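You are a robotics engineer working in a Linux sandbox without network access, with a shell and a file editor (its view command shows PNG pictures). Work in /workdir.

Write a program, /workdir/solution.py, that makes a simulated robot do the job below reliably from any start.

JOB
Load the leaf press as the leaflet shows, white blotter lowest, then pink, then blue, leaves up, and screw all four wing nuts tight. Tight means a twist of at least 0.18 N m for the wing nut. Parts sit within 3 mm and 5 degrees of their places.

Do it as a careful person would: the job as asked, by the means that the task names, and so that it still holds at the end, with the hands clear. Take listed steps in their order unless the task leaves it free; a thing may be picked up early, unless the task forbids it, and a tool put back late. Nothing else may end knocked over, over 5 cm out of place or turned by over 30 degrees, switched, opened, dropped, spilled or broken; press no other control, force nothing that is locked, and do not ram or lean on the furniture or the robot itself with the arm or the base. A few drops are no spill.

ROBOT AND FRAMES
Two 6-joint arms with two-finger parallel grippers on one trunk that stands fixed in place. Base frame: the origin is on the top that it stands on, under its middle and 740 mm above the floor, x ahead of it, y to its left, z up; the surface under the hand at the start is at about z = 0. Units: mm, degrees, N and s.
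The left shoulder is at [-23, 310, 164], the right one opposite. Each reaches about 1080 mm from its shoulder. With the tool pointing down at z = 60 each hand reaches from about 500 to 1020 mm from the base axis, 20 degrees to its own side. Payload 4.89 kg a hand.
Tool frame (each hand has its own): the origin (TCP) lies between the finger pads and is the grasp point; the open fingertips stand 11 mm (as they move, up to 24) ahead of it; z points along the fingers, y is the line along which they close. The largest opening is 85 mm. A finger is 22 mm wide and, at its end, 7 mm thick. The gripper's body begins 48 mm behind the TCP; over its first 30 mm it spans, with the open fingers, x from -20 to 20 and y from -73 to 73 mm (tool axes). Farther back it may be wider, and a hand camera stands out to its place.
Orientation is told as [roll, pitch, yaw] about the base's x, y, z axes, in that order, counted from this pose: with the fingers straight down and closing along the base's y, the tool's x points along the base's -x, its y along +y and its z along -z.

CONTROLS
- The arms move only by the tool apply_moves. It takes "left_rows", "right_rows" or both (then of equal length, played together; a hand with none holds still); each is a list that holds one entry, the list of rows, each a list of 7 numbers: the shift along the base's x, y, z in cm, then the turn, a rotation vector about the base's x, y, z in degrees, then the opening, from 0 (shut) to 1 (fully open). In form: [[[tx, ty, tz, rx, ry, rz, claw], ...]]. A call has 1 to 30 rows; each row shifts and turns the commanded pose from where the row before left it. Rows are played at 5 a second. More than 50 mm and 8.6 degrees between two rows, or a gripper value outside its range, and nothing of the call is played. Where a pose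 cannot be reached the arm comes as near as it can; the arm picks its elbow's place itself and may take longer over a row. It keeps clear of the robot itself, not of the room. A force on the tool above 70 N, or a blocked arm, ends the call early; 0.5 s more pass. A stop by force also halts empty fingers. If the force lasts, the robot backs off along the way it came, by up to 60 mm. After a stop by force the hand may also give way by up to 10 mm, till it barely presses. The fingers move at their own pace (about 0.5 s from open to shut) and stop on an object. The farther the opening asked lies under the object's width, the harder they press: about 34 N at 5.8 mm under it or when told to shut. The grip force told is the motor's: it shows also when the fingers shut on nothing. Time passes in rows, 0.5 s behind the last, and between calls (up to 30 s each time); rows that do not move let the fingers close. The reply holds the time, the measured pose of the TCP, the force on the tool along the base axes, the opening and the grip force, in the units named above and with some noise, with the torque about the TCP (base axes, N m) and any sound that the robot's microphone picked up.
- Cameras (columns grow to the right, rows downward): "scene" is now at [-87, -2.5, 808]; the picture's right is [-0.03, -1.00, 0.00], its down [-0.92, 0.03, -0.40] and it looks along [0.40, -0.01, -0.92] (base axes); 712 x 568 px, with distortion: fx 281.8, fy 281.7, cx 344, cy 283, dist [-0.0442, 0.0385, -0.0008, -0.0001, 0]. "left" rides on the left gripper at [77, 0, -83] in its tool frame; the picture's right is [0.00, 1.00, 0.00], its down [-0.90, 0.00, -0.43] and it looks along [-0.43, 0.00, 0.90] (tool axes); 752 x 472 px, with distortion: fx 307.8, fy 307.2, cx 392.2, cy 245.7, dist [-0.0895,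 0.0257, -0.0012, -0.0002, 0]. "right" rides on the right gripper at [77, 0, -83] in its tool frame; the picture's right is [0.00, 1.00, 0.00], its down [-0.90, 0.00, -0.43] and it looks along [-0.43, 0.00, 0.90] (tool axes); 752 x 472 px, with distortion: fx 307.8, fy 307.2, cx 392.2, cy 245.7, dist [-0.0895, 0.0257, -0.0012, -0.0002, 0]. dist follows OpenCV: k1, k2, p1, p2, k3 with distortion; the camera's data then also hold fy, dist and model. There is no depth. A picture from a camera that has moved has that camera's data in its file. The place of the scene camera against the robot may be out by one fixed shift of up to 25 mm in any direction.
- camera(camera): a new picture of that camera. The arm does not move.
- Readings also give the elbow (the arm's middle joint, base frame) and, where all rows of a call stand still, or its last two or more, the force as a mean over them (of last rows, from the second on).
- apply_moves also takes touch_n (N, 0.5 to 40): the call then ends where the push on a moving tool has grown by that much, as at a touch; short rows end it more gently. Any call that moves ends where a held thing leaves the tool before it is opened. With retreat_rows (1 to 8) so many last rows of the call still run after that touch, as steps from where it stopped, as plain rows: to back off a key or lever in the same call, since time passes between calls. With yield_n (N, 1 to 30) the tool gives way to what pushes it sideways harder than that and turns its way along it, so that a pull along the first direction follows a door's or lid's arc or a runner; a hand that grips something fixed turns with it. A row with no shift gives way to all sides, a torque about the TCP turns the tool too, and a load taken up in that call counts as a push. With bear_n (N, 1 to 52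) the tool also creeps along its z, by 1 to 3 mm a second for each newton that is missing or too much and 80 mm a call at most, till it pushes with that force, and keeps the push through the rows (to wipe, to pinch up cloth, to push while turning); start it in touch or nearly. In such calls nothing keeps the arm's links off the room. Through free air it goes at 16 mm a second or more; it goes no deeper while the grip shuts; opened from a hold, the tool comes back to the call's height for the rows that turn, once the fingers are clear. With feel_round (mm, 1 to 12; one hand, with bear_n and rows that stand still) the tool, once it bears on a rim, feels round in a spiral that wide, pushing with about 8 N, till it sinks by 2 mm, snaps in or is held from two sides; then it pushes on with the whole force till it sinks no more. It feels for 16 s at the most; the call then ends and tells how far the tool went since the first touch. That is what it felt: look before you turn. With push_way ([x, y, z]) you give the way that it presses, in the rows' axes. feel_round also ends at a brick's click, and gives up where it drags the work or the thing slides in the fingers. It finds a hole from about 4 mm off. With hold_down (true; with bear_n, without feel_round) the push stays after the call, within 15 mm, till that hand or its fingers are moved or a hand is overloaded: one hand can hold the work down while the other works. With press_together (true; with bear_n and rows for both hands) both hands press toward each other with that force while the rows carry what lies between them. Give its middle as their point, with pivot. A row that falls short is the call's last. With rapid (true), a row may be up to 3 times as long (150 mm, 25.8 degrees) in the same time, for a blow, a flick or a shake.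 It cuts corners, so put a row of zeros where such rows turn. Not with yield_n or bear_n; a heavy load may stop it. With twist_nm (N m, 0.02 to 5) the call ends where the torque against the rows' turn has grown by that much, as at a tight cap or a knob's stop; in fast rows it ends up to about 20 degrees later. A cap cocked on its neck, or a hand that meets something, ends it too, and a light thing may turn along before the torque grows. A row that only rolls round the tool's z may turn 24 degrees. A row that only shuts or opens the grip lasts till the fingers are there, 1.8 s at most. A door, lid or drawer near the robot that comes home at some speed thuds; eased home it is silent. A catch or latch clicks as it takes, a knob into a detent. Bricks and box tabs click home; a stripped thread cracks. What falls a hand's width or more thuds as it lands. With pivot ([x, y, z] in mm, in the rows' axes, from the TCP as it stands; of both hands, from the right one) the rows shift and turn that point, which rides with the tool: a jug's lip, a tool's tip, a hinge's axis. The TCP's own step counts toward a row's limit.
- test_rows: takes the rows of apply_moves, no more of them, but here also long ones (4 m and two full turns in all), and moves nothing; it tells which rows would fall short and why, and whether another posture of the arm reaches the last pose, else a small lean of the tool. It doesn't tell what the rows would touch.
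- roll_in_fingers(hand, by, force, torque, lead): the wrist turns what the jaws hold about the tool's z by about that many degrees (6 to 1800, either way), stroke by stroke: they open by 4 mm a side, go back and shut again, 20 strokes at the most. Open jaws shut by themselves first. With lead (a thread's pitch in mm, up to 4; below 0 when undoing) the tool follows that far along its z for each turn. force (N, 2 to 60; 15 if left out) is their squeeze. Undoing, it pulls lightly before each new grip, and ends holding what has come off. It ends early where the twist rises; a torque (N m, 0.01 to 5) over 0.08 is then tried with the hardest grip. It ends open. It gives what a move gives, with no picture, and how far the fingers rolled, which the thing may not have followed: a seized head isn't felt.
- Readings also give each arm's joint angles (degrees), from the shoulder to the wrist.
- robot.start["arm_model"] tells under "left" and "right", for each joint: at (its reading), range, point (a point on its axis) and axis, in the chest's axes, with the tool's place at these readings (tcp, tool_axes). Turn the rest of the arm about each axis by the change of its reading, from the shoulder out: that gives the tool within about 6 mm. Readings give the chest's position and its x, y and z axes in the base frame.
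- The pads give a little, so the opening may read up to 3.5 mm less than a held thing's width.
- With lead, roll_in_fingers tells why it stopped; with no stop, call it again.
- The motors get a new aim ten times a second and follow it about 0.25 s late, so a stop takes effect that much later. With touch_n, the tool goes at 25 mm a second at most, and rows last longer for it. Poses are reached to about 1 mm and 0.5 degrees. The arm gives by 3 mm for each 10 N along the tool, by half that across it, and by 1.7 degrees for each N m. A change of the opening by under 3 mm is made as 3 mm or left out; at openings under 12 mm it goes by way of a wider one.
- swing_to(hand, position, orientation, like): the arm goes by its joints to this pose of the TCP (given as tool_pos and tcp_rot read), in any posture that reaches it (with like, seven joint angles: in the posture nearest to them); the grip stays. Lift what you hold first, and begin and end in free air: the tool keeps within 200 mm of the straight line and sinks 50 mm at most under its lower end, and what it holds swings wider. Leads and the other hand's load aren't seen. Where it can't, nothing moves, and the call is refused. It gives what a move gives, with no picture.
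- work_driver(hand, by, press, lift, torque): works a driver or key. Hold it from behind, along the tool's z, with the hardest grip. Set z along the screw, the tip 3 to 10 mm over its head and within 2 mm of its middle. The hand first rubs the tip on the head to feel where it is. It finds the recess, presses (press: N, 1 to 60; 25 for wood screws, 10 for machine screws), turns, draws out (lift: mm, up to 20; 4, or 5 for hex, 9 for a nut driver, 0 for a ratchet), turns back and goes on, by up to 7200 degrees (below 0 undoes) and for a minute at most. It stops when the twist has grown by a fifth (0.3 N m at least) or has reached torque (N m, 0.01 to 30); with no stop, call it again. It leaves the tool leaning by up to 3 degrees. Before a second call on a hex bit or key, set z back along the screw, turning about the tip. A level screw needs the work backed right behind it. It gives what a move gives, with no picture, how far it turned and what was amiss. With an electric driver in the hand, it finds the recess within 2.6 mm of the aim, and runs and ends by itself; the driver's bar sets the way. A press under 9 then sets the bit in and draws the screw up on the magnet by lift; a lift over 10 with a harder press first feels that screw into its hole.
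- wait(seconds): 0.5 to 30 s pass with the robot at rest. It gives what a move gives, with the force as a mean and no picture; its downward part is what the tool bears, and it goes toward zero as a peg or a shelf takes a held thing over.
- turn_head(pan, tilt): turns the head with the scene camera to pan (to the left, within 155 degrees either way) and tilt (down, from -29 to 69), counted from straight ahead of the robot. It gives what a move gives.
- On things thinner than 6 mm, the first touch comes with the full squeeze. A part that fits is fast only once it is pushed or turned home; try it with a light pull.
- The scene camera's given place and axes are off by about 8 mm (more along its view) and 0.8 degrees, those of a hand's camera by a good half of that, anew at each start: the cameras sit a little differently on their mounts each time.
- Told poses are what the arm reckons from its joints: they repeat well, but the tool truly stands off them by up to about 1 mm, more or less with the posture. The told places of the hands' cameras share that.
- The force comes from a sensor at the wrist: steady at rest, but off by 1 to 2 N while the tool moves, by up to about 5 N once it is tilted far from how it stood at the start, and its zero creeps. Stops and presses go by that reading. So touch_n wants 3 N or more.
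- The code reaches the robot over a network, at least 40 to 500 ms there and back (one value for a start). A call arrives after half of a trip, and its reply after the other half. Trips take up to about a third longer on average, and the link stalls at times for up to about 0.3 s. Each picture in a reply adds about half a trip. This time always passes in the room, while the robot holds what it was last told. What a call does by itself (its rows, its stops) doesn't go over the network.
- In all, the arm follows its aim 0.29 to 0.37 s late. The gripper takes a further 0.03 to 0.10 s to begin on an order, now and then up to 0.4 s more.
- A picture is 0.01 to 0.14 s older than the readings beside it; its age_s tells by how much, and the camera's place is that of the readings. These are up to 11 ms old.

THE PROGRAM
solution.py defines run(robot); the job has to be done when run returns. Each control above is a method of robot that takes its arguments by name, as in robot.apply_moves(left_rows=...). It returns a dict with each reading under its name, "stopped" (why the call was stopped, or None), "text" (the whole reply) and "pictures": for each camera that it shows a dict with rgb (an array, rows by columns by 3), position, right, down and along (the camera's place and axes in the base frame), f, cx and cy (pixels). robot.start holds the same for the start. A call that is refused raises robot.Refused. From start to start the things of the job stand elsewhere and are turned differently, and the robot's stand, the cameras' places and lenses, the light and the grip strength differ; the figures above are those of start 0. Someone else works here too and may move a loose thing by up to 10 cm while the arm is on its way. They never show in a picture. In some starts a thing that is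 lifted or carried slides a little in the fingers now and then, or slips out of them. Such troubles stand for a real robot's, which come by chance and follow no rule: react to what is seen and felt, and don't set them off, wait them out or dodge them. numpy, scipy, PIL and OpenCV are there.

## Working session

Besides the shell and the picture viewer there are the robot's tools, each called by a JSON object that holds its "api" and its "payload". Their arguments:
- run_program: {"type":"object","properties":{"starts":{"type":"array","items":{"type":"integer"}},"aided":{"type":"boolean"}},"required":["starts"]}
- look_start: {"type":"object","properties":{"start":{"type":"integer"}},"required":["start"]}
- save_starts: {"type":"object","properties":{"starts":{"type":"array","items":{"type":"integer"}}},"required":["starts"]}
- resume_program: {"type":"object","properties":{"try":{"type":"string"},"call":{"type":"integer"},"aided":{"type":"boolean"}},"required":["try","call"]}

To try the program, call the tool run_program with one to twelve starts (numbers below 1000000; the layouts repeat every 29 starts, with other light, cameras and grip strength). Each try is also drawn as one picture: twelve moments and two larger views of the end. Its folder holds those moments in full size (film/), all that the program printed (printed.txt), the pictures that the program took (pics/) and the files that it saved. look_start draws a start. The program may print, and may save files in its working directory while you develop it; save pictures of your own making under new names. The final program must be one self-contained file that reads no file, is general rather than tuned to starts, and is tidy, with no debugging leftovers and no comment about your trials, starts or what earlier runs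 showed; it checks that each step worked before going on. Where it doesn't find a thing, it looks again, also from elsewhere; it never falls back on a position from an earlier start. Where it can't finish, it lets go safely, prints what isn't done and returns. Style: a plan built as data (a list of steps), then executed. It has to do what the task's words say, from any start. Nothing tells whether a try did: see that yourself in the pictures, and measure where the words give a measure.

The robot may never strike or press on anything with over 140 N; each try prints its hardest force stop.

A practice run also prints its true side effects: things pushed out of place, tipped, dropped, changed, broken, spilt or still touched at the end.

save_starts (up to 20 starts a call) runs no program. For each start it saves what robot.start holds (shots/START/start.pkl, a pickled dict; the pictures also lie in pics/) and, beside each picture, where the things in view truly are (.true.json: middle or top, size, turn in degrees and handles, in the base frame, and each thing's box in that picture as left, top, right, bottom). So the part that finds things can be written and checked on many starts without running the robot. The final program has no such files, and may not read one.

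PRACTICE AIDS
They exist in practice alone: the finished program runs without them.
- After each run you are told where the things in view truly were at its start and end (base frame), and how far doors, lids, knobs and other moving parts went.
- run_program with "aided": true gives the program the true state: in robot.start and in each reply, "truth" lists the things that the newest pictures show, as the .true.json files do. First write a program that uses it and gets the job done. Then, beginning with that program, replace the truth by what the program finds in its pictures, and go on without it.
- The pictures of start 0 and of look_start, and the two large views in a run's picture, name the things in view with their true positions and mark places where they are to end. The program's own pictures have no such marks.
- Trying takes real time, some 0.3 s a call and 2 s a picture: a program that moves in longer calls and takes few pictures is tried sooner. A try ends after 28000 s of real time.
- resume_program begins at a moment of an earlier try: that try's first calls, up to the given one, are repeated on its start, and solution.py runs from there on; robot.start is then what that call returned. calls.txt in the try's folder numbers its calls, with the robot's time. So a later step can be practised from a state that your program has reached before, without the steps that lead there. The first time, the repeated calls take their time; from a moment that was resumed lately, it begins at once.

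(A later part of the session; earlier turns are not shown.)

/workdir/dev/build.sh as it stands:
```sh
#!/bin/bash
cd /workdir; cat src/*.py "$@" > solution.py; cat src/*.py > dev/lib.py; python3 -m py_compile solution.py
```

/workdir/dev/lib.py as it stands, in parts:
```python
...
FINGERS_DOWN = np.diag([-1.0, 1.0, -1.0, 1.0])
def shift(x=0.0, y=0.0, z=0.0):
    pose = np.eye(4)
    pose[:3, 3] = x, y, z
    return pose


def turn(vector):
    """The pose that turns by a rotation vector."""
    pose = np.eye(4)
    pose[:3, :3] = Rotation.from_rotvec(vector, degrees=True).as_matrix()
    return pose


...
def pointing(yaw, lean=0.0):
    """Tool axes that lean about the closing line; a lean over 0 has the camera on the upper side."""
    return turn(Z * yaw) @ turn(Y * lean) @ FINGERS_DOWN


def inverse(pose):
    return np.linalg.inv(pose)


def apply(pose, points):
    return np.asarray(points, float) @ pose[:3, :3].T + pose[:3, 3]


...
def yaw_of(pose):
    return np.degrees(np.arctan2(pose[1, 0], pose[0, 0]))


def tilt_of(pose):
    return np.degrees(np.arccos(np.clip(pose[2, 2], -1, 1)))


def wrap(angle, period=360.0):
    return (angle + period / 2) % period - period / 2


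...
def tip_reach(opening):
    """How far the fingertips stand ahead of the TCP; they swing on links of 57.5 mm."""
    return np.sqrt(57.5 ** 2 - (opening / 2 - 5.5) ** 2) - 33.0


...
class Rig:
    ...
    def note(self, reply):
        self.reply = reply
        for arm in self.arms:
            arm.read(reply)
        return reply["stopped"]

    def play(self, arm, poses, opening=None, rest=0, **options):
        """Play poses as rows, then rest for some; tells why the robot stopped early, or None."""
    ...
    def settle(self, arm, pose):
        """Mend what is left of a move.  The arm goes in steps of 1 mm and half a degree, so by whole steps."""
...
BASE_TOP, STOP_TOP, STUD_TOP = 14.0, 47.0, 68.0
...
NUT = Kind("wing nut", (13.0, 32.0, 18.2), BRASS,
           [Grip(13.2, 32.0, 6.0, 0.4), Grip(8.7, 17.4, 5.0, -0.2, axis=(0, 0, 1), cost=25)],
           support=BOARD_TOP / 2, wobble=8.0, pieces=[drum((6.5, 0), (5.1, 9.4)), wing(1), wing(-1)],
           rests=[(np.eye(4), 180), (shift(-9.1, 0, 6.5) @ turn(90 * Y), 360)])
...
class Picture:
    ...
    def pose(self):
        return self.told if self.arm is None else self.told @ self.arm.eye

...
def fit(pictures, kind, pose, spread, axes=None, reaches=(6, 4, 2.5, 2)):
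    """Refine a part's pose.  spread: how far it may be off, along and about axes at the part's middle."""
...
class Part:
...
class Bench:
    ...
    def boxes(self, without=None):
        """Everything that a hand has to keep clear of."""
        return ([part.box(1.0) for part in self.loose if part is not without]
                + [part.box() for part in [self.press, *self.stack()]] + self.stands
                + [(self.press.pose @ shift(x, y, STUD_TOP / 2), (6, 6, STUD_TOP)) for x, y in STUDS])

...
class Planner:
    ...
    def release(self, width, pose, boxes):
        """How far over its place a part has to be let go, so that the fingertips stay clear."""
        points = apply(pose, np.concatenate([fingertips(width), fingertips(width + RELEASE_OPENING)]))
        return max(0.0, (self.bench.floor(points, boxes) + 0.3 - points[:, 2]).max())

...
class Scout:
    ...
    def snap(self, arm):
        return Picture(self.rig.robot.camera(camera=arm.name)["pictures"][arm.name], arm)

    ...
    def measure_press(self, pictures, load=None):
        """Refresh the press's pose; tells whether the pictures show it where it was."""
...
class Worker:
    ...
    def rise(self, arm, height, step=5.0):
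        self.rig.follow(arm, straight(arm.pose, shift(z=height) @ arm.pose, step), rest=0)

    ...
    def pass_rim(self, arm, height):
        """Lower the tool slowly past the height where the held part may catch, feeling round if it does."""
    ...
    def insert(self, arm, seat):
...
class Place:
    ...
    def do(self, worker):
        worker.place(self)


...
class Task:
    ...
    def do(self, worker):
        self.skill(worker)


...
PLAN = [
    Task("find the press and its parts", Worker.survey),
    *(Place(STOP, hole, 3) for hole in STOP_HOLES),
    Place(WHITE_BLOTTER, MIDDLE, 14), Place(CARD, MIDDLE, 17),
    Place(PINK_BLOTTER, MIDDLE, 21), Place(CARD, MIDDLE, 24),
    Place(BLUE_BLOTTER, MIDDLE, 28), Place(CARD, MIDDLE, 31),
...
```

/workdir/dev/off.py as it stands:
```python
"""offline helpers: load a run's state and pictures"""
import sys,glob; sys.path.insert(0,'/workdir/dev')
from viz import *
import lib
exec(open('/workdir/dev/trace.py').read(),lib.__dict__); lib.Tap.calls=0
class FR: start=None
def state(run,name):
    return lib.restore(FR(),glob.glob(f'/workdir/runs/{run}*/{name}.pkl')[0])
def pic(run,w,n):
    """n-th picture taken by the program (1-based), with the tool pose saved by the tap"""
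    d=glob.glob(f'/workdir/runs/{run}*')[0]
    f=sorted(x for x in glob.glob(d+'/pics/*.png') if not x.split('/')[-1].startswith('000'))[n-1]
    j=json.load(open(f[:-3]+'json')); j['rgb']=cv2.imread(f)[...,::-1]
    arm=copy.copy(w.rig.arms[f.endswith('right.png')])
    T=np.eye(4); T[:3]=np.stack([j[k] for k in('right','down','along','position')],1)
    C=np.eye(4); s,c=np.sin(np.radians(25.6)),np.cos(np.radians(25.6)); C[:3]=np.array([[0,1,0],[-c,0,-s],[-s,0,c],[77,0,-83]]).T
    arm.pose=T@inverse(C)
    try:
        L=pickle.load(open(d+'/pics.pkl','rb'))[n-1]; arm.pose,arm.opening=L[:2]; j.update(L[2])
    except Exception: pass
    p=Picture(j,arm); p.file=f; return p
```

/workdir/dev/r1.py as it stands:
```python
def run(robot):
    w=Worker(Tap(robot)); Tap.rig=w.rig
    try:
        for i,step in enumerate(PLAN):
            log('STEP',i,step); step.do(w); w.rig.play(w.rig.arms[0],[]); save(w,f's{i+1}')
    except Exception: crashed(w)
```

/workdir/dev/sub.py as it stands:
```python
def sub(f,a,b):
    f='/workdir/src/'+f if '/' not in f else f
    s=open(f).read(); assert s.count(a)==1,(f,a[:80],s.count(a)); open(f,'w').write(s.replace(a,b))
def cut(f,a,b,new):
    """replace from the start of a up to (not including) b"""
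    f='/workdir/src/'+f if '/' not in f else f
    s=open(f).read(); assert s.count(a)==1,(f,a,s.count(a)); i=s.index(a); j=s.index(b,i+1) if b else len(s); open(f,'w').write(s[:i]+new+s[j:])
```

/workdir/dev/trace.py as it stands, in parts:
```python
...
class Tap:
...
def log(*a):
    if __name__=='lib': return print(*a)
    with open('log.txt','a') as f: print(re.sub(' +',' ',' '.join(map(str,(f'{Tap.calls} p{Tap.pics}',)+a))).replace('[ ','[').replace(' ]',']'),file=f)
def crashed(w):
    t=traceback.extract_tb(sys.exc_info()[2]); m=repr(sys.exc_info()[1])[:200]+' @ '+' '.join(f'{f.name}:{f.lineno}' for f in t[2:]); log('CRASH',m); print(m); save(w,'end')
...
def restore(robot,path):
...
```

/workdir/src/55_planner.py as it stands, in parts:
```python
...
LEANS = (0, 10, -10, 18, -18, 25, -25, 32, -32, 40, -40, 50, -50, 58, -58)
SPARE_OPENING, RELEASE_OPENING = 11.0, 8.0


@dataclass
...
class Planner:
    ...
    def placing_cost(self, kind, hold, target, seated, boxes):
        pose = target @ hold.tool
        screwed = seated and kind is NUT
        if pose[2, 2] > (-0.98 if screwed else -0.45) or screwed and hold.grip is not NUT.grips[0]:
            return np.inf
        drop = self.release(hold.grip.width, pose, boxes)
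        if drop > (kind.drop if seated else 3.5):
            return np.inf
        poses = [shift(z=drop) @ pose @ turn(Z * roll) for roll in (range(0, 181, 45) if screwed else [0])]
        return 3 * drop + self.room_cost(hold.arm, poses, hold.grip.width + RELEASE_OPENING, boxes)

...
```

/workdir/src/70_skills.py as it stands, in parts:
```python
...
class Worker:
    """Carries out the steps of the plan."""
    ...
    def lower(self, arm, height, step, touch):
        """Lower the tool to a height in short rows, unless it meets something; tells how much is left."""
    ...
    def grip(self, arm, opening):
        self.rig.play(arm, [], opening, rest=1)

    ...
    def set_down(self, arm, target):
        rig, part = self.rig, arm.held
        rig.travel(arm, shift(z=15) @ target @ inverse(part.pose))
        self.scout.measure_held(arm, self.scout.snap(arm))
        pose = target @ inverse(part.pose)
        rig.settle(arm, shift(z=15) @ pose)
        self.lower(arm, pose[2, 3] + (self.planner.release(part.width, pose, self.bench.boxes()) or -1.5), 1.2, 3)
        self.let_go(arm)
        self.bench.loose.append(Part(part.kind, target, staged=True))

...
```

```bash
cd /workdir; cut -c1-130 runs/026*/log.txt
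```

```text
335 p0 STEP 12 place the washer at (50.0, 33.0)
335 p0 move [199.4 507.9 18.3] yaw -0.0 tilt 0.6 left -18 False True
338 p1 seen 1 [199.3 510.8 15.] yaw 0.1 tilt 0.5 q 0.97 s 1.00 c 1.00
340 p2 seen 2 [199.2 510.5 14.7] yaw 0.1 tilt 0.8 q 0.76 s 1.00 c 0.94
345 p2 gripped 16.8 16.7 [0.3 -1.3 0.2] [-0.2 -0.2 0.4]
348 p3 press [345.9 242.8 6.4] yaw 86.9 tilt 0.0 q 0.88 s 0.38 c 0.97
348 p3 held [0.1 -0.3 0.2] [0. 1.2 -0.] q 0.91 s 0.74 c 0.98 (0, 0, 0)
350 p4 held [0.2 -0. 0.1] [0. -0.3 -0.] q 0.90 s 0.72 c 0.96 (0, 0, 0)
350 p4 press [345.9 242.8 6.4] yaw 86.9 tilt 0.0 q 0.90 s 0.39 c 0.77
350 p4 lined [-0.2 -0.6 -0.] [0.2 -0.3 -0.1]
354 p5 held [-0.2 -0.1 -0.1] [0. -2.2 -0.] q 0.76 s 0.72 c 0.99 (0, 0, 0)
358 p6 placed [49.9 32.6 57.1] yaw 120.0 tilt 0.7 q 0.48 s 1.00 c 0.28
359 p6 822s saved s13
359 p6 STEP 13 place the washer at (-50.0, -33.0)
359 p6 move [195.3 558.2 17.1] yaw -0.0 tilt 0.6 left 18 False True
361 p7 seen 1 [195.3 559.8 15.1] yaw 0.0 tilt 0.2 q 1.00 s 1.00 c 0.97
363 p8 seen 2 [195.1 559.8 15.1] yaw 0.0 tilt 0.2 q 1.00 s 1.00 c 0.97
366 p8 gripped 16.8 16.4 [0.4 -1.5 0.3] [-0.3 0.2 -0.2]
369 p9 press [345.6 243. 6.4] yaw 86.9 tilt 0.0 q 0.80 s 0.61 c 0.97
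369 p9 held [-0.3 -0.3 -0.2] [-0. -0.8 -0.] q 0.88 s 0.72 c 0.99 (0, 0, 0)
371 p10 held [0.3 0.1 0.1] [0. -0.8 0.] q 0.95 s 0.72 c 1.00 (0, 0, 0)
371 p10 press [345.5 243.1 6.7] yaw 86.9 tilt 0.1 q 0.82 s 0.61 c 0.96
373 p10 lined [0.3 0.4 -0.1] [-0.2 0.3 -0.1]
377 p11 held [0.1 -0.4 -0.3] [-0. -1.6 -0.] q 0.77 s 0.74 c 0.99 (0, 0, 0)
381 p12 placed [-50.5 -33.4 57.8] yaw -120.0 tilt 0.3 q 0.41 s 1.00 c 0.43
382 p12 865s saved s14
382 p12 STEP 14 place the washer at (50.0, -33.0)
382 p12 move [194.2 609.3 19.8] yaw -0.0 tilt 0.2 left 10 False True
384 p13 seen 1 [191.9 609.4 15.1] yaw 0.0 tilt 0.6 q 1.00 s 1.00 c 0.99
386 p14 seen 2 [191.7 609.6 15.] yaw 0.1 tilt 0.7 q 0.93 s 1.00 c 0.99
389 p14 gripped 18.0 17.1 [0.2 -0.8 0.] [0.1 -0.4 -0.]
392 p15 press [345.7 242.9 6.3] yaw 86.9 tilt 0.1 q 1.00 s 0.38 c 1.00
392 p15 held [0.4 -0.1 0.] [0. -1.4 0.] q 0.91 s 0.76 c 0.97 (0, 0, 0)
394 p16 held [-0.2 0. 0.1] [0. -0.5 0.] q 0.91 s 0.76 c 0.98 (0, 0, 0)
394 p16 press [345.8 242.8 6.3] yaw 86.9 tilt 0.0 q 0.96 s 0.41 c 0.95
397 p16 lined [0.9 -0.3 0.5] [-0.1 0. -0.1]
401 p17 held [0.1 0.1 0.1] [0. 0.2 0.] q 0.86 s 0.76 c 0.96 (0, 0, 0)
405 p18 placed [50.5 -33.2 57.9] yaw -0.0 tilt 0.3 q 0.57 s 1.00 c 0.28
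406 p18 911s saved s15
406 p18 STEP 15 place the washer at (-50.0, 33.0)
406 p18 move [190.6 658.4 19.8] yaw -0.0 tilt 0.3 left 0 False True
408 p19 seen 1 [189.1 659.5 15.1] yaw 0.0 tilt 0.8 q 1.00 s 1.00 c 0.93
410 p20 seen 2 [188.9 659.2 14.8] yaw -0.0 tilt 1.0 q 0.91 s 1.00 c 0.88
415 p20 gripped 13.2 0.3 [0.1 -0.6 2.8] [0.4 0.1 1.3]
416 p20 place the washer at (-50.0, 33.0): the fingers did not close on the washer
416 p20 move [188.9 659.2 14.8] yaw -0.0 tilt 1.0 left 0 False True
418 p21 seen 1 [188. 658.4 15.1] yaw 0.2 tilt 1.1 q 1.00 s 1.00 c 0.87
420 p22 seen 2 [187.8 658.5 14.9] yaw 0.2 tilt 0.8 q 0.97 s 1.00 c 0.86
423 p22 gripped 18.0 18.9 [0.1 0. 0.1] [0.2 0.4 0.1]
426 p23 press [345.5 242.8 6.7] yaw 86.9 tilt 0.0 q 0.84 s 0.50 c 0.93
426 p23 held [-0.8 -0.3 0.1] [0. 0.3 -0.] q 0.83 s 0.79 c 0.96 (0, 0, 0)
428 p24 held [0.3 -0.1 0.3] [0. 1. -0.] q 0.85 s 0.79 c 0.97 (0, 0, 0)
428 p24 press [345.3 243. 6.5] yaw 86.9 tilt 0.0 q 0.80 s 0.50 c 0.93
430 p24 lined [0.1 -0.1 0.1] [0.3 -0.1 -0.1]
434 p25 held [-0.3 -0.1 0.1] [0. 0. -0.] q 0.78 s 0.79 c 0.98 (0, 0, 0)
438 p26 placed [-49. 32.9 55.3] yaw -120.0 tilt 0.4 q 0.45 s 1.00 c 0.41
439 p26 978s saved s16
439 p26 STEP 16 place the wing nut at (50.0, 33.0)
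439 p26 move [174.5 36.2 6.2] yaw -159.8 tilt 87.5 left -25 False False
441 p27 seen 1 [174. 35.8 6.3] yaw -67.5 tilt 89.3 q 0.90 s 1.00 c 0.98
443 p28 seen 2 [174.1 35.7 6.5] yaw 55.6 tilt 94.0 q 0.69 s 1.00 c 1.00
448 p28 gripped 31.9 17.1 [-0.7 2.4 -0.2] [-0.1 -1.3 0.3]
452 p29 held [-1.2 -0.3 -0.8] [0.2 0.8 -0.5] q 0.78 s 0.83 c 0.97 (0, 0, 0)
456 p29 touch [-0.2 0.8 15.3] [-3.4 3.9 2.]
458 p29 move [226. 126. 9.1] yaw 120.0 tilt 0.0 left 0 False True
460 p30 seen 1 [224.7 127.6 9.4] yaw 121.9 tilt 6.9 q 0.80 s 1.00 c 0.98
462 p31 seen 2 [225.2 127.8 7.5] yaw 121.3 tilt 2.2 q 0.74 s 1.00 c 0.97
465 p31 gripped 31.9 18.7 [0.3 -0.4 -0.1] [-0.2 0.1 -0.5]
468 p32 press [345.6 243. 6.4] yaw 87.0 tilt 0.0 q 0.96 s 0.46 c 0.94
468 p32 held [1.4 -0.1 -0.9] [0.1 0.9 -0.2] q 0.84 s 0.81 c 0.78 (0, 0, 0)
470 p33 held [1.4 -0.2 -0.3] [0. -0.3 0.] q 0.82 s 0.80 c 0.88 (0, 0, 0)
470 p33 press [345.7 242.9 6.6] yaw 86.9 tilt 0.0 q 0.93 s 0.46 c 0.94
473 p33 lined [0.6 -0.2 -0.5] [0.1 -0. 0.2]
473 p33 1049s saved nut
473 p33 CRASH KeyError('nut') @ place:1698 insert:1664 screw_on:1680
473 p33 1049s saved end
```

```bash
cd /workdir
python3 - <<'E'
import cv2,glob,numpy as np
fs=sorted(glob.glob('/workdir/runs/026_start3/pics/*left.png'))
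ims=[cv2.imread(fs[n-1]) for n in (20,28,29,30,32,33)]
ims=[cv2.resize(i,None,fx=.8,fy=.8,interpolation=cv2.INTER_AREA) for i in ims]
cv2.imwrite('/workdir/view/a.png',np.uint8(255*(np.vstack([np.hstack(ims[:3]),np.hstack(ims[3:])])/255)**.7))
E
```

```text
(no output)
```

View /workdir/view/a.png

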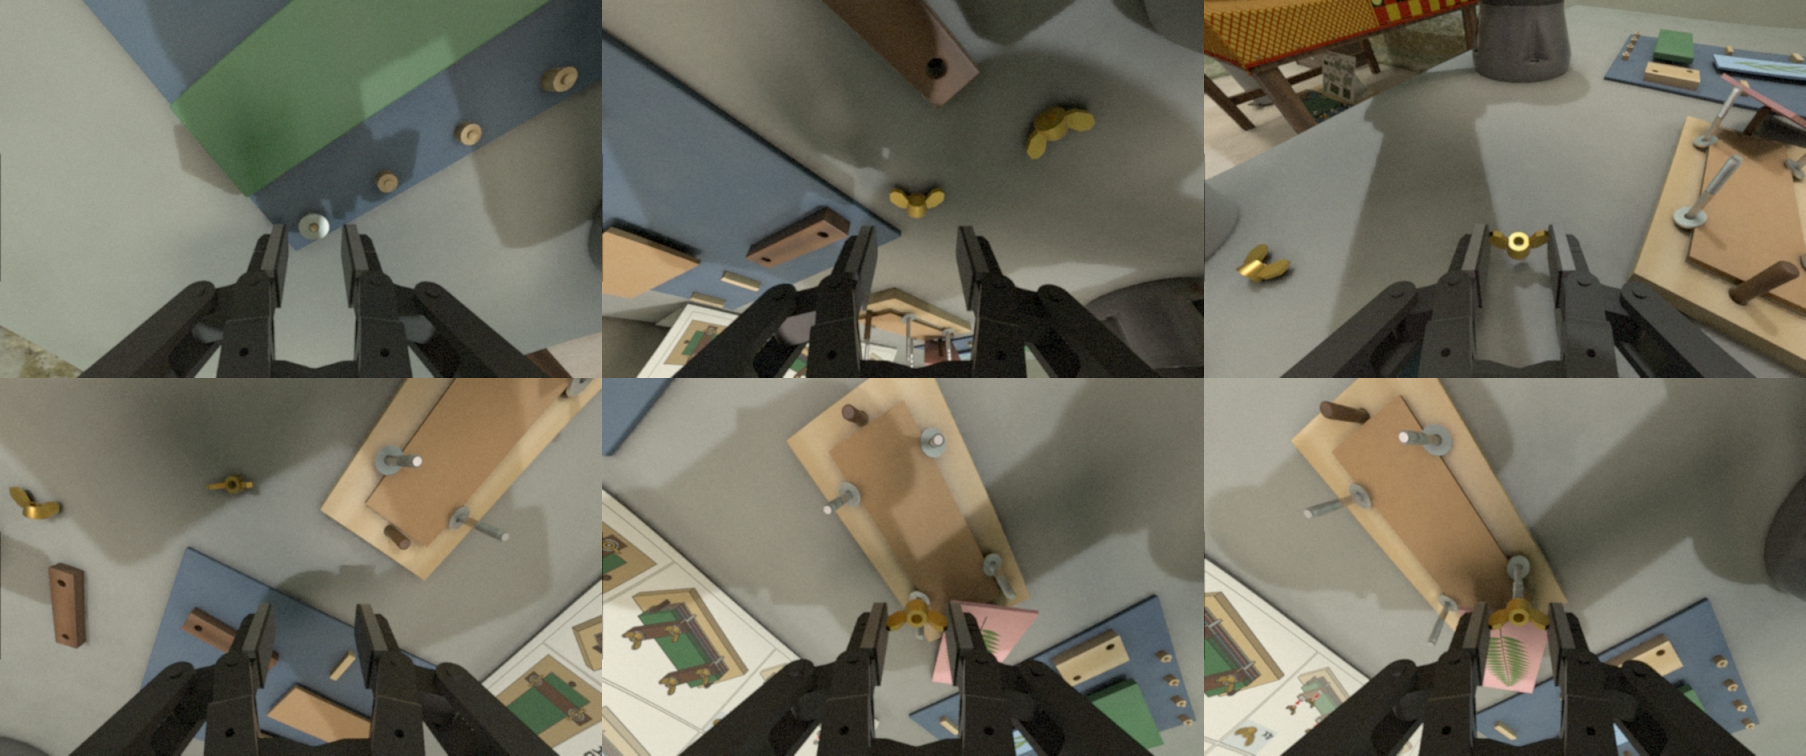

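```bash
cd /workdir && PYTHONPATH=dev python3 - <<'E'
from sub import *
sub('70_skills.py',"""        self.lower(arm, pose[2, 3] + (self.planner.release(part.width, pose, self.bench.boxes()) or -1.5), 1.2, 3)
""","""        height = pose[2, 3] + (self.planner.release(part.width, pose, self.bench.boxes()) or -1.5)
        if self.lower(arm, height, 1.2, 4) > 4:
            self.lower(arm, height, 0.8, 6)
""")
E
cat > dev/x1.py <<'E'
def screw_on(self,a,pose):
    rig=self.rig; w=self
    def st(tag):
        rig.play(a,[],rest=2); P=inverse(w.bench.press.pose)@a.pose@held
        log(tag,P[:3,3],'yaw %.0f'%yaw_of(P),'F',np.array(rig.reply[a.name+'_mean force'])-f0,'T',(a.torque*1000).round(0),a.opening,a.squeeze,rig.reply.get('sound',''))
    held=a.held.pose; f0=0; st('start'); f0=np.array(rig.reply[a.name+'_mean force'])
    w.lower(a,pose[2,3]+2,0.5,3.5); st('touch')
    rig.play(a,[shift(z=-1)@a.pose],rest=2); st('press')
    a.held=None
    def spin(d,dz=0,n=3): rig.play(a,[shift(z=dz*(k+1)/n)@a.pose@turn(Z*d*(k+1)/n) for k in range(n)],rest=1)
    for stroke in range(4):
        for k in range(3): spin(60); st('turn')
        w.grip(a,42); st('open'); w.scout.snap(a)
        spin(-180,-1,9); w.grip(a,27); st('shut')
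    r=rig.robot.roll_in_fingers(hand=a.name,by=360,lead=1.0,force=20); rig.note(r); log(r['text'].split('chest axes')[0][-500:],r['text'][-600:]); st('rolled'); w.scout.snap(a)
Worker.screw_on=screw_on
def run(robot):
    w=restore(Tap(robot),'/workdir/runs/025_start3/s12.pkl')
    try: PLAN[17].do(w)
    except Exception: crashed(w)
E
dev/build.sh dev/trace.py dev/x1.py
```

```text
(no output)
```

{"api": "resume_program", "payload": {"try": "025_start3", "call": 335}}

```text
start 3: the program ran to its end; ended at 965 s after 87 calls; force stops 0; side effects: press nut3 is still touched; picture: runs/027_start3/film.png
truly, at the start (base frame, mm): leaf press base middle [346.0, 243.0, 34.0], turned 87.0 degrees; end stop middle [293.0, 476.0, 29.0], turned -86.0 degrees; end stop middle [251.0, 449.0, 29.0], turned -86.0 degrees; ivy blotter middle [411.0, 482.0, 16.0], turned 4.0 degrees; drying card middle [435.0, -154.0, 16.0], turned 0.0 degrees; fern blotter middle [400.0, 658.0, 16.0], turned 4.0 degrees; drying card middle [434.0, 22.0, 16.0], turned 0.0 degrees; willow blotter middle [405.0, 570.0, 16.0], turned 4.0 degrees; drying card middle [434.0, -66.0, 16.0], turned 0.0 degrees; pressing plate middle [261.0, 602.0, 19.0], turned -86.0 degrees; clamp batten middle [268.0, 12.0, 12.0], turned 175.0 degrees; clamp batten middle [124.0, -56.0, 6.0], turned -83.0 degrees; wide washer middle [189.0, 660.0, 15.0], turned -86.0 degrees; wide washer middle [192.0, 611.0, 15.0], turned -86.0 degrees; wide washer middle [196.0, 561.0, 15.0], turned -86.0 degrees; wide washer middle [199.0, 511.0, 15.0], turned -86.0 degrees
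truly, at the end (base frame, mm): leaf press base middle [347.0, 245.0, 34.0], turned 85.0 degrees; end stop middle [340.0, 159.0, 25.0], turned 1.0 degrees; end stop middle [353.0, 329.0, 25.0], turned 6.0 degrees; ivy blotter middle [348.0, 245.0, 16.0], turned 85.0 degrees; drying card middle [434.0, -152.0, 16.0], turned -1.0 degrees; fern blotter middle [374.0, 361.0, 33.0], turned 55.0 degrees; drying card middle [347.0, 245.0, 19.0], turned 85.0 degrees; willow blotter middle [407.0, 568.0, 16.0], turned 7.0 degrees; drying card middle [434.0, -59.0, 16.0], turned -6.0 degrees; pressing plate middle [261.0, 602.0, 19.0], turned -86.0 degrees; clamp batten middle [276.0, 1.0, 12.0], turned 174.0 degrees; clamp batten middle [124.0, -56.0, 6.0], turned -83.0 degrees; wide washer middle [199.0, 511.0, 15.0], turned -86.0 degrees; wing nut middle [251.0, -117.0, 12.0], turned -97.0 degrees; wing nut middle [309.0, -121.0, 12.0], turned -12.0 degrees; wing nut middle [91.0, 38.0, 7.0], turned -175.0 degrees
```

```bash
cd /workdir; cut -c1-330 runs/027*/log.txt | grep -v "^right_\|^left_"
```

```text
335 p0 move [174.5 36.2 6.2] yaw -159.8 tilt 87.5 left -25 False False
337 p1 seen 1 [174.2 35.4 6.9] yaw -99.8 tilt 86.9 q 0.86 s 1.00 c 0.96
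339 p2 seen 2 [174.2 35.8 6.5] yaw 52.7 tilt 92.9 q 0.70 s 1.00 c 1.00
342 p2 gripped 31.9 16.9 [-0.9 1.7 0.2] [0.3 -0.4 -0.1]
346 p3 held [-1.1 -0.2 -0.9] [0.1 0.2 -0.4] q 0.82 s 0.83 c 0.97 (0, 0, 0)
350 p3 touch [0. -0.3 14.9] [-3.3 3.4 2.5]
351 p3 touch [-0.4 1. 14.3] [-2.8 2.7 0.8]
353 p3 move [226. 126. 9.1] yaw 120.0 tilt 0.0 left 0 False True
355 p4 seen 1 [224.9 126.3 9.] yaw 120.8 tilt 6.5 q 0.83 s 1.00 c 0.97
357 p5 seen 2 [225.5 126.8 8.1] yaw 120.5 tilt 3.1 q 0.63 s 1.00 c 0.97
360 p5 gripped 31.9 19.2 [0.1 -0.6 0.2] [-0.4 -0.1 -0.2]
363 p6 press [345.6 242.9 6.5] yaw 86.9 tilt 0.0 q 0.97 s 0.54 c 0.98
363 p6 held [1.1 -0.4 -0.3] [0.1 -3.7 -0.1] q 0.66 s 0.82 c 0.89 (-5, 4, -18)
365 p7 held [0.6 -0.1 -0.5] [0.1 -0.6 -0.1] q 0.65 s 0.84 c 0.82 (-5, 4, -18)
365 p7 press [345.5 242.8 6.6] yaw 86.9 tilt 0.0 q 0.96 s 0.55 c 0.89
366 p7 lined [-0.4 -0.1 -0.4] [0.3 0.2 0.]
367 p7 start [-50. -32.6 72.7] yaw 120 F [-0.2 0.2 -0.1] T [-10. 0. -30.] 31.9 19.5 
368 p7 touch [0.3 -0.3 3.2] [0.1 -0.3 0.7]
369 p7 touch [-50.2 -32.9 63.2] yaw 120 F [0.3 -0.4 0.4] T [100. 40. -10.] 31.9 16.1 
371 p7 press [-50.2 -33. 63.2] yaw 120 F [-0.3 -0.2 3.1] T [70. 50. -10.] 31.9 16.2 
373 p7 turn [-48.6 -32.3 62.7] yaw 60 F [0.3 -1.5 -0.1] T [70. 0. 10.] 31.9 16.8 
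375 p7 turn [-47.5 -32.8 62.4] yaw 1 F [-0.9 -0.5 -0.] T [60. 50. 0.] 31.9 15.9 
377 p7 turn [-47.4 -34.2 62.3] yaw -60 F [0.3 -0.2 0.5] T [130. 50. -10.] 31.9 16.2 
379 p7 open [-48.1 -34.7 62.3] yaw -60 F [0.3 -0.1 0.3] T [40. 10. -40.] 42.0 0.0 
383 p8 shut [-50. -32.4 61.1] yaw 120 F [0.2 -0.1 -0.1] T [-20. -10. -10.] 31.9 18.7 
385 p8 turn [-48.3 -32.1 60.8] yaw 60 F [1. -1.3 0.2] T [70. -30. -20.] 31.9 18.6 
387 p8 turn [-47. -33. 60.7] yaw 0 F [-0. -0.5 0.2] T [30. 70. -20.] 31.9 18.8 
389 p8 turn [-47.6 -34.9 60.8] yaw -60 F [0.3 0.1 -0.5] T [20. 40. -10.] 31.9 18.7 
391 p8 open [-47.6 -35. 60.7] yaw -60 F [0.3 -0.1 -0.6] T [0. 50. -10.] 42.0 0.1 
395 p9 shut [-49.9 -32.7 60.6] yaw 120 F [0.4 0. -0.2] T [-30. 60. -30.] 31.9 16.9 
397 p9 turn [-48. -31.9 60.4] yaw 60 F [0.6 -0. 0.2] T [-30. 70. -40.] 31.9 16.4 
399 p9 turn [-46.9 -33.5 60.3] yaw 0 F [-0.8 0.5 -0.] T [-30. -160. -20.] 31.9 16.3 
401 p9 turn [-46.9 -34.7 60.3] yaw -60 F [-0.5 1.1 -0.3] T [-130. 10. -20.] 31.9 16.7 
403 p9 open [-46.9 -34.7 60.2] yaw -60 F [0.5 0.2 -0.3] T [-40. 60. -30.] 42.0 0.0 
407 p10 shut [-49.9 -32.4 59.4] yaw 120 F [0.2 0.1 0.3] T [-30. 20. -10.] 31.9 16.4 
409 p10 turn [-47.9 -32.1 59.7] yaw 60 F [0.2 0.8 0.3] T [110. -110. -20.] 31.9 16.7 
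411 p10 turn [-47. -33.8 59.5] yaw 0 F [0.8 -0.3 0.1] T [10. -130. -10.] 31.9 17.0 
413 p10 turn [-48. -35.1 59.] yaw -60 F [0.6 -1.4 -0.5] T [10. 60. -30.] 31.9 16.7 
415 p10 open [-48. -35.1 59.] yaw -60 F [0.4 -0.4 -0.5] T [30. 30. -30.] 42.0 0.0 
419 p11 shut [-50.1 -32.5 58.5] yaw 120 F [0. -0.6 0.2] T [60. -20. -30.] 31.9 16.7 
420 p11 dth: 47.5
chest position: [0.1, -0.0, 164.0]
 : 0.0
chest position: [0.1, -0.0, 164.0]
chest axes: [[1.0, 0.0, 0.0], [0.0, 1.0, 0.0], [0.0, 0.0, 1.0]]
head pan, tilt: [25.0, 58.8]
fingers rolled: 360.0
strokes: 3
421 p11 rolled [-47.3 -34.1 58.] yaw -60 F [-0.1 0. 0.6] T [-10. 20. -30.] 31.9 16.8 
```

```bash
cd /workdir
for n in 10 40 56 57 58 60 80 120 150 200 335; do echo "$(grep "^$n " runs/025_start3/calls.txt | cut -c1-60) | $(grep "^$n " runs/026_start3/calls.txt| cut -c1-60) | $(grep "^$n " runs/022_start3/calls.txt| cut -c1-60)"; done; head -3 runs/026_start3/calls.txt; ls runs/026_start3/film
```

```text
10 27.8 s camera | 10 27.8 s camera | 10 27.8 s camera
40 123.2 s apply_moves | 40 123.2 s apply_moves | 40 123.2 s apply_moves
56 178.2 s apply_moves | 56 178.2 s apply_moves | 56 178.2 s apply_moves
57 209.6 s apply_moves | 57 209.6 s apply_moves | 57 209.6 s apply_moves
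58 214.7 s apply_moves | 58 214.7 s apply_moves | 58 214.8 s apply_moves
60 217.9 s apply_moves | 60 217.9 s apply_moves | 60 217.9 s apply_moves
80 260.6 s apply_moves | 80 260.6 s apply_moves | 
120 347.4 s apply_moves | 120 347.4 s apply_moves | 
150 412.3 s camera | 150 412.3 s camera | 
200 515.0 s apply_moves | 200 513.4 s apply_moves | 
335 775.3 s apply_moves | 335 771.4 s apply_moves | 
1 6.8 s apply_moves
2 14.1 s apply_moves
3 15.5 s apply_moves
00_178s.png
01_239s.png
02_283s.png
03_317s.png
04_376s.png
05_442s.png
06_519s.png
07_609s.png
08_714s.png
09_794s.png
10_929s.png
11_1049s.png
```

```bash
cd /workdir && PYTHONPATH=dev python3 - <<'E'
from sub import *
sub('55_planner.py',"for roll in (range(0, 181, 45) if screwed else [0])]","for roll in (np.linspace(-LEAD_IN, 180, 6) if screwed else [0])]")
sub('55_planner.py',"SPARE_OPENING, RELEASE_OPENING = 11.0, 8.0\n","SPARE_OPENING, RELEASE_OPENING = 11.0, 8.0\nLEAD_IN = 20.0          # a stroke at a nut begins so far before the half turn that it makes\n")
E
cat > dev/x1.py <<'E'
def screw_on(self,a,pose):
    rig=self.rig; w=self; b=self.bench
    def tz(n=3):
        v=[]
        for _ in range(n): rig.play(a,[]); v.append(a.torque[2])
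        return np.mean(v)
    def spin(axis,d,step=22,dz=0,**k):
        n=int(np.ceil(abs(d)/step)); F=shift(*axis[:2],0)
        return rig.play(a,[shift(z=dz*(i+1)/n)@F@turn(-Z*d*(i+1)/n)@inverse(F)@a.pose for i in range(n)],rest=1,**k)
    seat=inverse(b.press.pose)@pose@a.held.pose
    w.pass_rim(a,pose[2,3]+STUD_TOP-seat[2,3])
    w.lower(a,pose[2,3]+1,0.5,3.5); log('nut bottom',(inverse(b.press.pose)@a.pose@a.held.pose)[:3,3])
    rig.play(a,[shift(z=-1)@a.pose],rest=2); yaw0=a.pose.copy()
    spin((a.pose@a.held.pose)[:3,3],180,15); log('first',a.force,a.torque*1000)
    a.held=None; w.grip(a,43)
    def home(z):
        P=yaw0.copy(); P[:3,:3]=pointing(yaw_of(yaw0@FINGERS_DOWN))[:3,:3]; P[:3,3]=apply(b.press.pose,(*seat[:2,3],z)); return P
    def look(tag):
        p=w.scout.snap(a); w.scout.measure_press([p])
        g=b.press.pose@shift(*seat[:2,3],h[0]); best=max((fit([p],NUT,g@turn(Z*y),(.5,.5,2,1,1,8),reaches=(8,5,3,2)) for y in range(0,180,20)),key=lambda f:f.quality)
        P=inverse(b.press.pose)@best.pose; h[0]=P[2,3]; log(tag,'nut',P[:3,3],'yaw %.0f tilt %.0f q %.2f s %.2f'%(wrap(yaw_of(best.pose)-yaw_of(a.pose),180),tilt_of(P),best.quality,best.shown))
    h=[62.5]; Zt=66+tip_reach(15)
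    rig.settle(a,home(Zt)@turn(Z*180)); look('start')
    for k in range(24):
        spin(a.pose[:3,3],-100); spin(a.pose[:3,3],-wrap(yaw_of(home(Zt)@turn(-Z*LEAD_IN))-yaw_of(a.pose)))
        rig.settle(a,home(Zt)@turn(-Z*LEAD_IN)); w.grip(a,15); t0=tz(2)
        s=spin(a.pose[:3,3],180+LEAD_IN,12,twist_nm=0.07); log('stroke',k,'%.0f'%wrap(yaw_of(home(Zt))-yaw_of(a.pose)),a.opening,a.squeeze,a.force,'%.3f %.3f'%(t0,a.torque[2]),(s or '')[:70],rig.reply.get('sound',''))
        if s:
            out=[]
            for j in range(20):
                t=tz()-t0; out.append('%.0f:%.0f(%.0f)'%(wrap(yaw_of(home(Zt))-yaw_of(a.pose)),t*1000,a.squeeze))
                if t>LIMIT[0]: break
                spin(a.pose[:3,3],3,3)
            log(' '.join(out),a.force,a.opening,[l for l in rig.reply['text'].split('\n') if 'sound' in l or 'hear' in l])
            if t>0.1:
                spin(a.pose[:3,3],-8); w.grip(a,43); look('end'); break
        w.grip(a,43)
        if k%3==0: look('k')
    LIMIT.append(LIMIT.pop(0))
    w.rise(a,30,10); b.built.append(Part(NUT,seat))
LIMIT=[0.25,0.35,0.5,0.8]
Worker.screw_on=screw_on
E
dev/build.sh dev/trace.py dev/x1.py dev/r1.py
```

```text
(no output)
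```

{"api": "run_program", "payload": {"starts": [2,3]}}

```text
start 2: the program ran to its end; ended at 204 s after 74 calls; force stops 0; side effects: press stop1 is still touched; picture: runs/028_start2/film.png
truly, at the start (base frame, mm): leaf press base middle [327.0, -71.0, 34.0], turned -55.0 degrees; end stop middle [308.0, 151.0, 29.0], turned -90.0 degrees; end stop middle [264.0, 127.0, 29.0], turned -90.0 degrees; ivy blotter middle [426.0, 149.0, 16.0], turned 0.0 degrees; drying card middle [427.0, -439.0, 16.0], turned -1.0 degrees; fern blotter middle [425.0, 325.0, 16.0], turned 0.0 degrees; drying card middle [428.0, -263.0, 16.0], turned -1.0 degrees; willow blotter middle [426.0, 237.0, 16.0], turned 0.0 degrees; drying card middle [427.0, -351.0, 16.0], turned -1.0 degrees; pressing plate middle [283.0, 279.0, 19.0], turned -90.0 degrees; clamp batten middle [294.0, -466.0, 12.0], turned -91.0 degrees; wide washer middle [215.0, 341.0, 15.0], turned -90.0 degrees; wide washer middle [215.0, 291.0, 15.0], turned -90.0 degrees; wide washer middle [216.0, 241.0, 15.0], turned -90.0 degrees; wide washer middle [216.0, 191.0, 15.0], turned -90.0 degrees; wing nut middle [303.0, -255.0, 13.0], turned 133.0 degrees
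truly, at the end (base frame, mm): leaf press base middle [327.0, -71.0, 34.0], turned -55.0 degrees; end stop middle [308.0, 151.0, 29.0], turned -90.0 degrees; end stop middle [283.0, 0.0, 35.0], turned 35.0 degrees; ivy blotter middle [426.0, 149.0, 16.0], turned 0.0 degrees; drying card middle [427.0, -439.0, 16.0], turned -1.0 degrees; fern blotter middle [425.0, 325.0, 16.0], turned 0.0 degrees; drying card middle [428.0, -263.0, 16.0], turned -1.0 degrees; willow blotter middle [426.0, 237.0, 16.0], turned 0.0 degrees; drying card middle [427.0, -351.0, 16.0], turned -1.0 degrees; pressing plate middle [283.0, 279.0, 19.0], turned -90.0 degrees; clamp batten middle [186.0, -344.0, 6.0], turned 88.0 degrees; clamp batten middle [294.0, -466.0, 12.0], turned -91.0 degrees; wide washer middle [215.0, 341.0, 15.0], turned -90.0 degrees; wide washer middle [215.0, 291.0, 15.0], turned -90.0 degrees; wide washer middle [216.0, 241.0, 15.0], turned -90.0 degrees; wide washer middle [216.0, 191.0, 15.0], turned -90.0 degrees
KeyError('stuck') @ place:1701 insert:1674

start 3: the program ran to its end; ended at 253 s after 78 calls; force stops 0; side effects: press stop1 is still touched; picture: runs/028_start3/film.png
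truly, at the start (base frame, mm): leaf press base middle [346.0, 243.0, 34.0], turned 87.0 degrees; end stop middle [293.0, 476.0, 29.0], turned -86.0 degrees; end stop middle [251.0, 449.0, 29.0], turned -86.0 degrees; ivy blotter middle [411.0, 482.0, 16.0], turned 4.0 degrees; drying card middle [435.0, -154.0, 16.0], turned 0.0 degrees; fern blotter middle [400.0, 658.0, 16.0], turned 4.0 degrees; drying card middle [434.0, 22.0, 16.0], turned 0.0 degrees; willow blotter middle [405.0, 570.0, 16.0], turned 4.0 degrees; drying card middle [434.0, -66.0, 16.0], turned 0.0 degrees; pressing plate middle [261.0, 602.0, 19.0], turned -86.0 degrees; clamp batten middle [268.0, 12.0, 12.0], turned 175.0 degrees; clamp batten middle [124.0, -56.0, 6.0], turned -83.0 degrees; wide washer middle [189.0, 660.0, 15.0], turned -86.0 degrees; wide washer middle [192.0, 611.0, 15.0], turned -86.0 degrees; wide washer middle [196.0, 561.0, 15.0], turned -86.0 degrees; wide washer middle [199.0, 511.0, 15.0], turned -86.0 degrees
truly, at the end (base frame, mm): leaf press base middle [346.0, 243.0, 34.0], turned 87.0 degrees; end stop middle [294.0, 475.0, 29.0], turned -86.0 degrees; end stop middle [351.0, 332.0, 36.0], turned 3.0 degrees; ivy blotter middle [412.0, 482.0, 16.0], turned 4.0 degrees; drying card middle [435.0, -154.0, 16.0], turned 0.0 degrees; drying card middle [434.0, 22.0, 16.0], turned 0.0 degrees; willow blotter middle [406.0, 569.0, 16.0], turned 4.0 degrees; drying card middle [434.0, -66.0, 16.0], turned 0.0 degrees; clamp batten middle [268.0, 12.0, 12.0], turned 175.0 degrees; clamp batten middle [124.0, -56.0, 6.0], turned -83.0 degrees; wing nut middle [251.0, -119.0, 13.0], turned -97.0 degrees; wing nut middle [311.0, -121.0, 13.0], turned -12.0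 degrees; wing nut middle [91.0, 38.0, 7.0], turned -175.0 degrees; wing nut middle [174.0, 36.0, 7.0], turned -38.0 degrees; parts board middle [336.0, 564.0, 9.0], turned -86.0 degrees; leaflet middle [635.0, 230.0, 133.0], turned -90.0 degrees
KeyError('stuck') @ place:1701 insert:1674
```

```bash
cd /workdir; for s in 2 3; do grep -v " seen \| held \| press \[\| lined\| placed\|saved\|STEP\| move \|gripped" runs/028_start$s/log.txt | cut -c1-260 | head -70; done
```

```text
32 p15 eye right [3.6 -0.2 -10.5] [0.3 -0.5 0.1] [326.9 -71. 6.6] yaw 124.8 tilt 0.0
35 p15 touch [0.1 0. 5.4] [-0.2 -0.2 0.5]
35 p15 felt 14.0021739541398 [-0.2 -0.2 0.5] 12.0
36 p15 eye right [3.7 -0.1 -10.9] [0.3 -0.5 0.1] [326.9 -70.9 7.] yaw 124.8 tilt 0.0
49 p20 eye left [0.7 -4.8 -5.8] [0.4 0.3 0.6] [326.2 -69.8 5.9] yaw 123.8 tilt 0.1
52 p20 touch [-0.1 0.1 5.2] [0.2 -0.2 0.8]
52 p20 felt 13.100782614021611 [0.2 -0.2 0.8] 11.6
53 p20 eye left [0.8 -4.6 -6.] [0.4 0.3 0.6] [326.2 -69.8 6.1] yaw 123.7 tilt 0.1
53 p20 found {}
73 p24 touch [0. -0.1 7.8] [0.3 0.3 0.2]
74 p25 CRASH KeyError('stuck') @ place:1701 insert:1674
34 p15 eye right [4.3 -2.5 9.5] [-0. -0.3 0.1] [346. 243. 6.] yaw 86.5 tilt 0.0
37 p15 touch [0. 0.1 5.5] [0.6 0.2 0.7]
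37 p15 felt 13.5021739541398 [0.6 0.2 0.7] 12.0
38 p15 eye right [4.3 -2.3 9.2] [-0. -0.3 0.1] [346. 242.9 6.5] yaw 86.5 tilt 0.0
51 p20 eye left [-0. 1.4 -4.2] [0.2 -0.2 -0.2] [345.6 243.1 6.4] yaw 86.8 tilt 0.1
55 p20 touch [0.4 0.1 5.1] [0.5 0.3 0.5]
55 p20 felt 13.5021739541398 [0.5 0.3 0.5] 12.0
56 p20 eye left [-0. 1.4 -4.2] [0.2 -0.2 -0.2] [345.5 243.1 6.5] yaw 86.8 tilt 0.1
56 p20 found {}
76 p24 touch [-0.2 0.1 1.1] [1.3 -1. -0.2]
77 p24 touch [0. 0. 10.1] [1.5 -1.3 0.2]
78 p25 CRASH KeyError('stuck') @ place:1701 insert:1674
```

```bash
cd /workdir && for s in 2 3; do grep " seen \| held \| press \[\| lined\| move \|gripped" runs/028_start$s/log.txt | cut -c1-200; done; cat > /tmp/t.py <<'E'
import sys; sys.path.insert(0,'/workdir/dev')
from off import *
rows=[]
for r in ('028_start2','028_start3'):
    w=state(r,'end'); T=[]
    for n in (22,23,24,25):
        p=pic(r,w,n); T.append(cv2.resize(np.uint8(255*(p.rgb[200:380,302:482,::-1]/255)**.6),None,fx=2.6,fy=2.6,interpolation=cv2.INTER_CUBIC))
    rows.append(np.hstack(T))
cv2.imwrite('/workdir/view/a.png',np.vstack(rows))
E
python3 /tmp/t.py
```

```text
54 p20 move [263.9 125.9 28.1] yaw 0.2 tilt 0.2 left 0 False True
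56 p21 seen 1 [262.2 127.5 29.] yaw 0.8 tilt 1.1 q 1.00 s 1.00 c 0.97
58 p22 seen 2 [263.9 127.2 29.] yaw 1.5 tilt 0.4 q 0.60 s 1.00 c 0.96
62 p22 gripped 8.1 29.5 [0.2 -0.1 0.7] [0.6 0.7 0.2]
66 p23 press [326.1 -70.2 6.4] yaw 123.8 tilt 0.1 q 0.99 s 0.98 c 0.98
66 p23 held [-0.3 -0.6 4.1] [0.1 -7.6 0.1] q 0.65 s 0.43 c 0.53 (-5, 4, -18)
68 p24 held [-5.2 0. -0.8] [-0. -14.9 -0.] q 0.79 s 0.43 c 0.84 (0, 0, -18)
68 p24 press [326. -70.2 6.1] yaw 123.8 tilt 0.0 q 0.20 s 0.99 c 0.93
70 p24 lined [0.3 0.3 0.3] [0. -0.2 0.]
74 p25 held [2.5 -0.2 4.5] [0. 17. 0.] q 0.85 s 0.54 c 0.95 (0, 4, 18)
57 p20 move [251.3 447.3 27.] yaw 0.1 tilt 0.1 left -10 False True
59 p21 seen 1 [251.4 448.4 29.] yaw 0.5 tilt 0.8 q 0.89 s 1.00 c 0.94
61 p22 seen 2 [251.2 448.2 29.] yaw -0.7 tilt 1.7 q 0.81 s 1.00 c 0.94
65 p22 gripped 7.9 25.0 [0. 0.4 0.3] [-0.5 0.1 -0.3]
69 p23 press [345.8 242.8 6.8] yaw 86.7 tilt 0.1 q 0.95 s 0.45 c 0.97
69 p23 held [-3.2 -0.3 3.5] [0.1 1.3 -0.1] q 0.71 s 0.40 c 0.68 (0, 4, 0)
71 p24 held [-0.2 0.2 0.3] [-0. 0.7 0.] q 0.97 s 0.39 c 0.41 (0, 0, 0)
71 p24 press [345.7 242.8 6.6] yaw 86.7 tilt 0.0 q 0.93 s 0.46 c 0.90
74 p24 lined [-0.4 -0.1 0.3] [-0.2 -0.2 0.1]
78 p25 held [-0.1 0. 0.1] [-0.1 -0.2 0.1] q 0.77 s 0.39 c 0.44 (0, 0, 0)
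```

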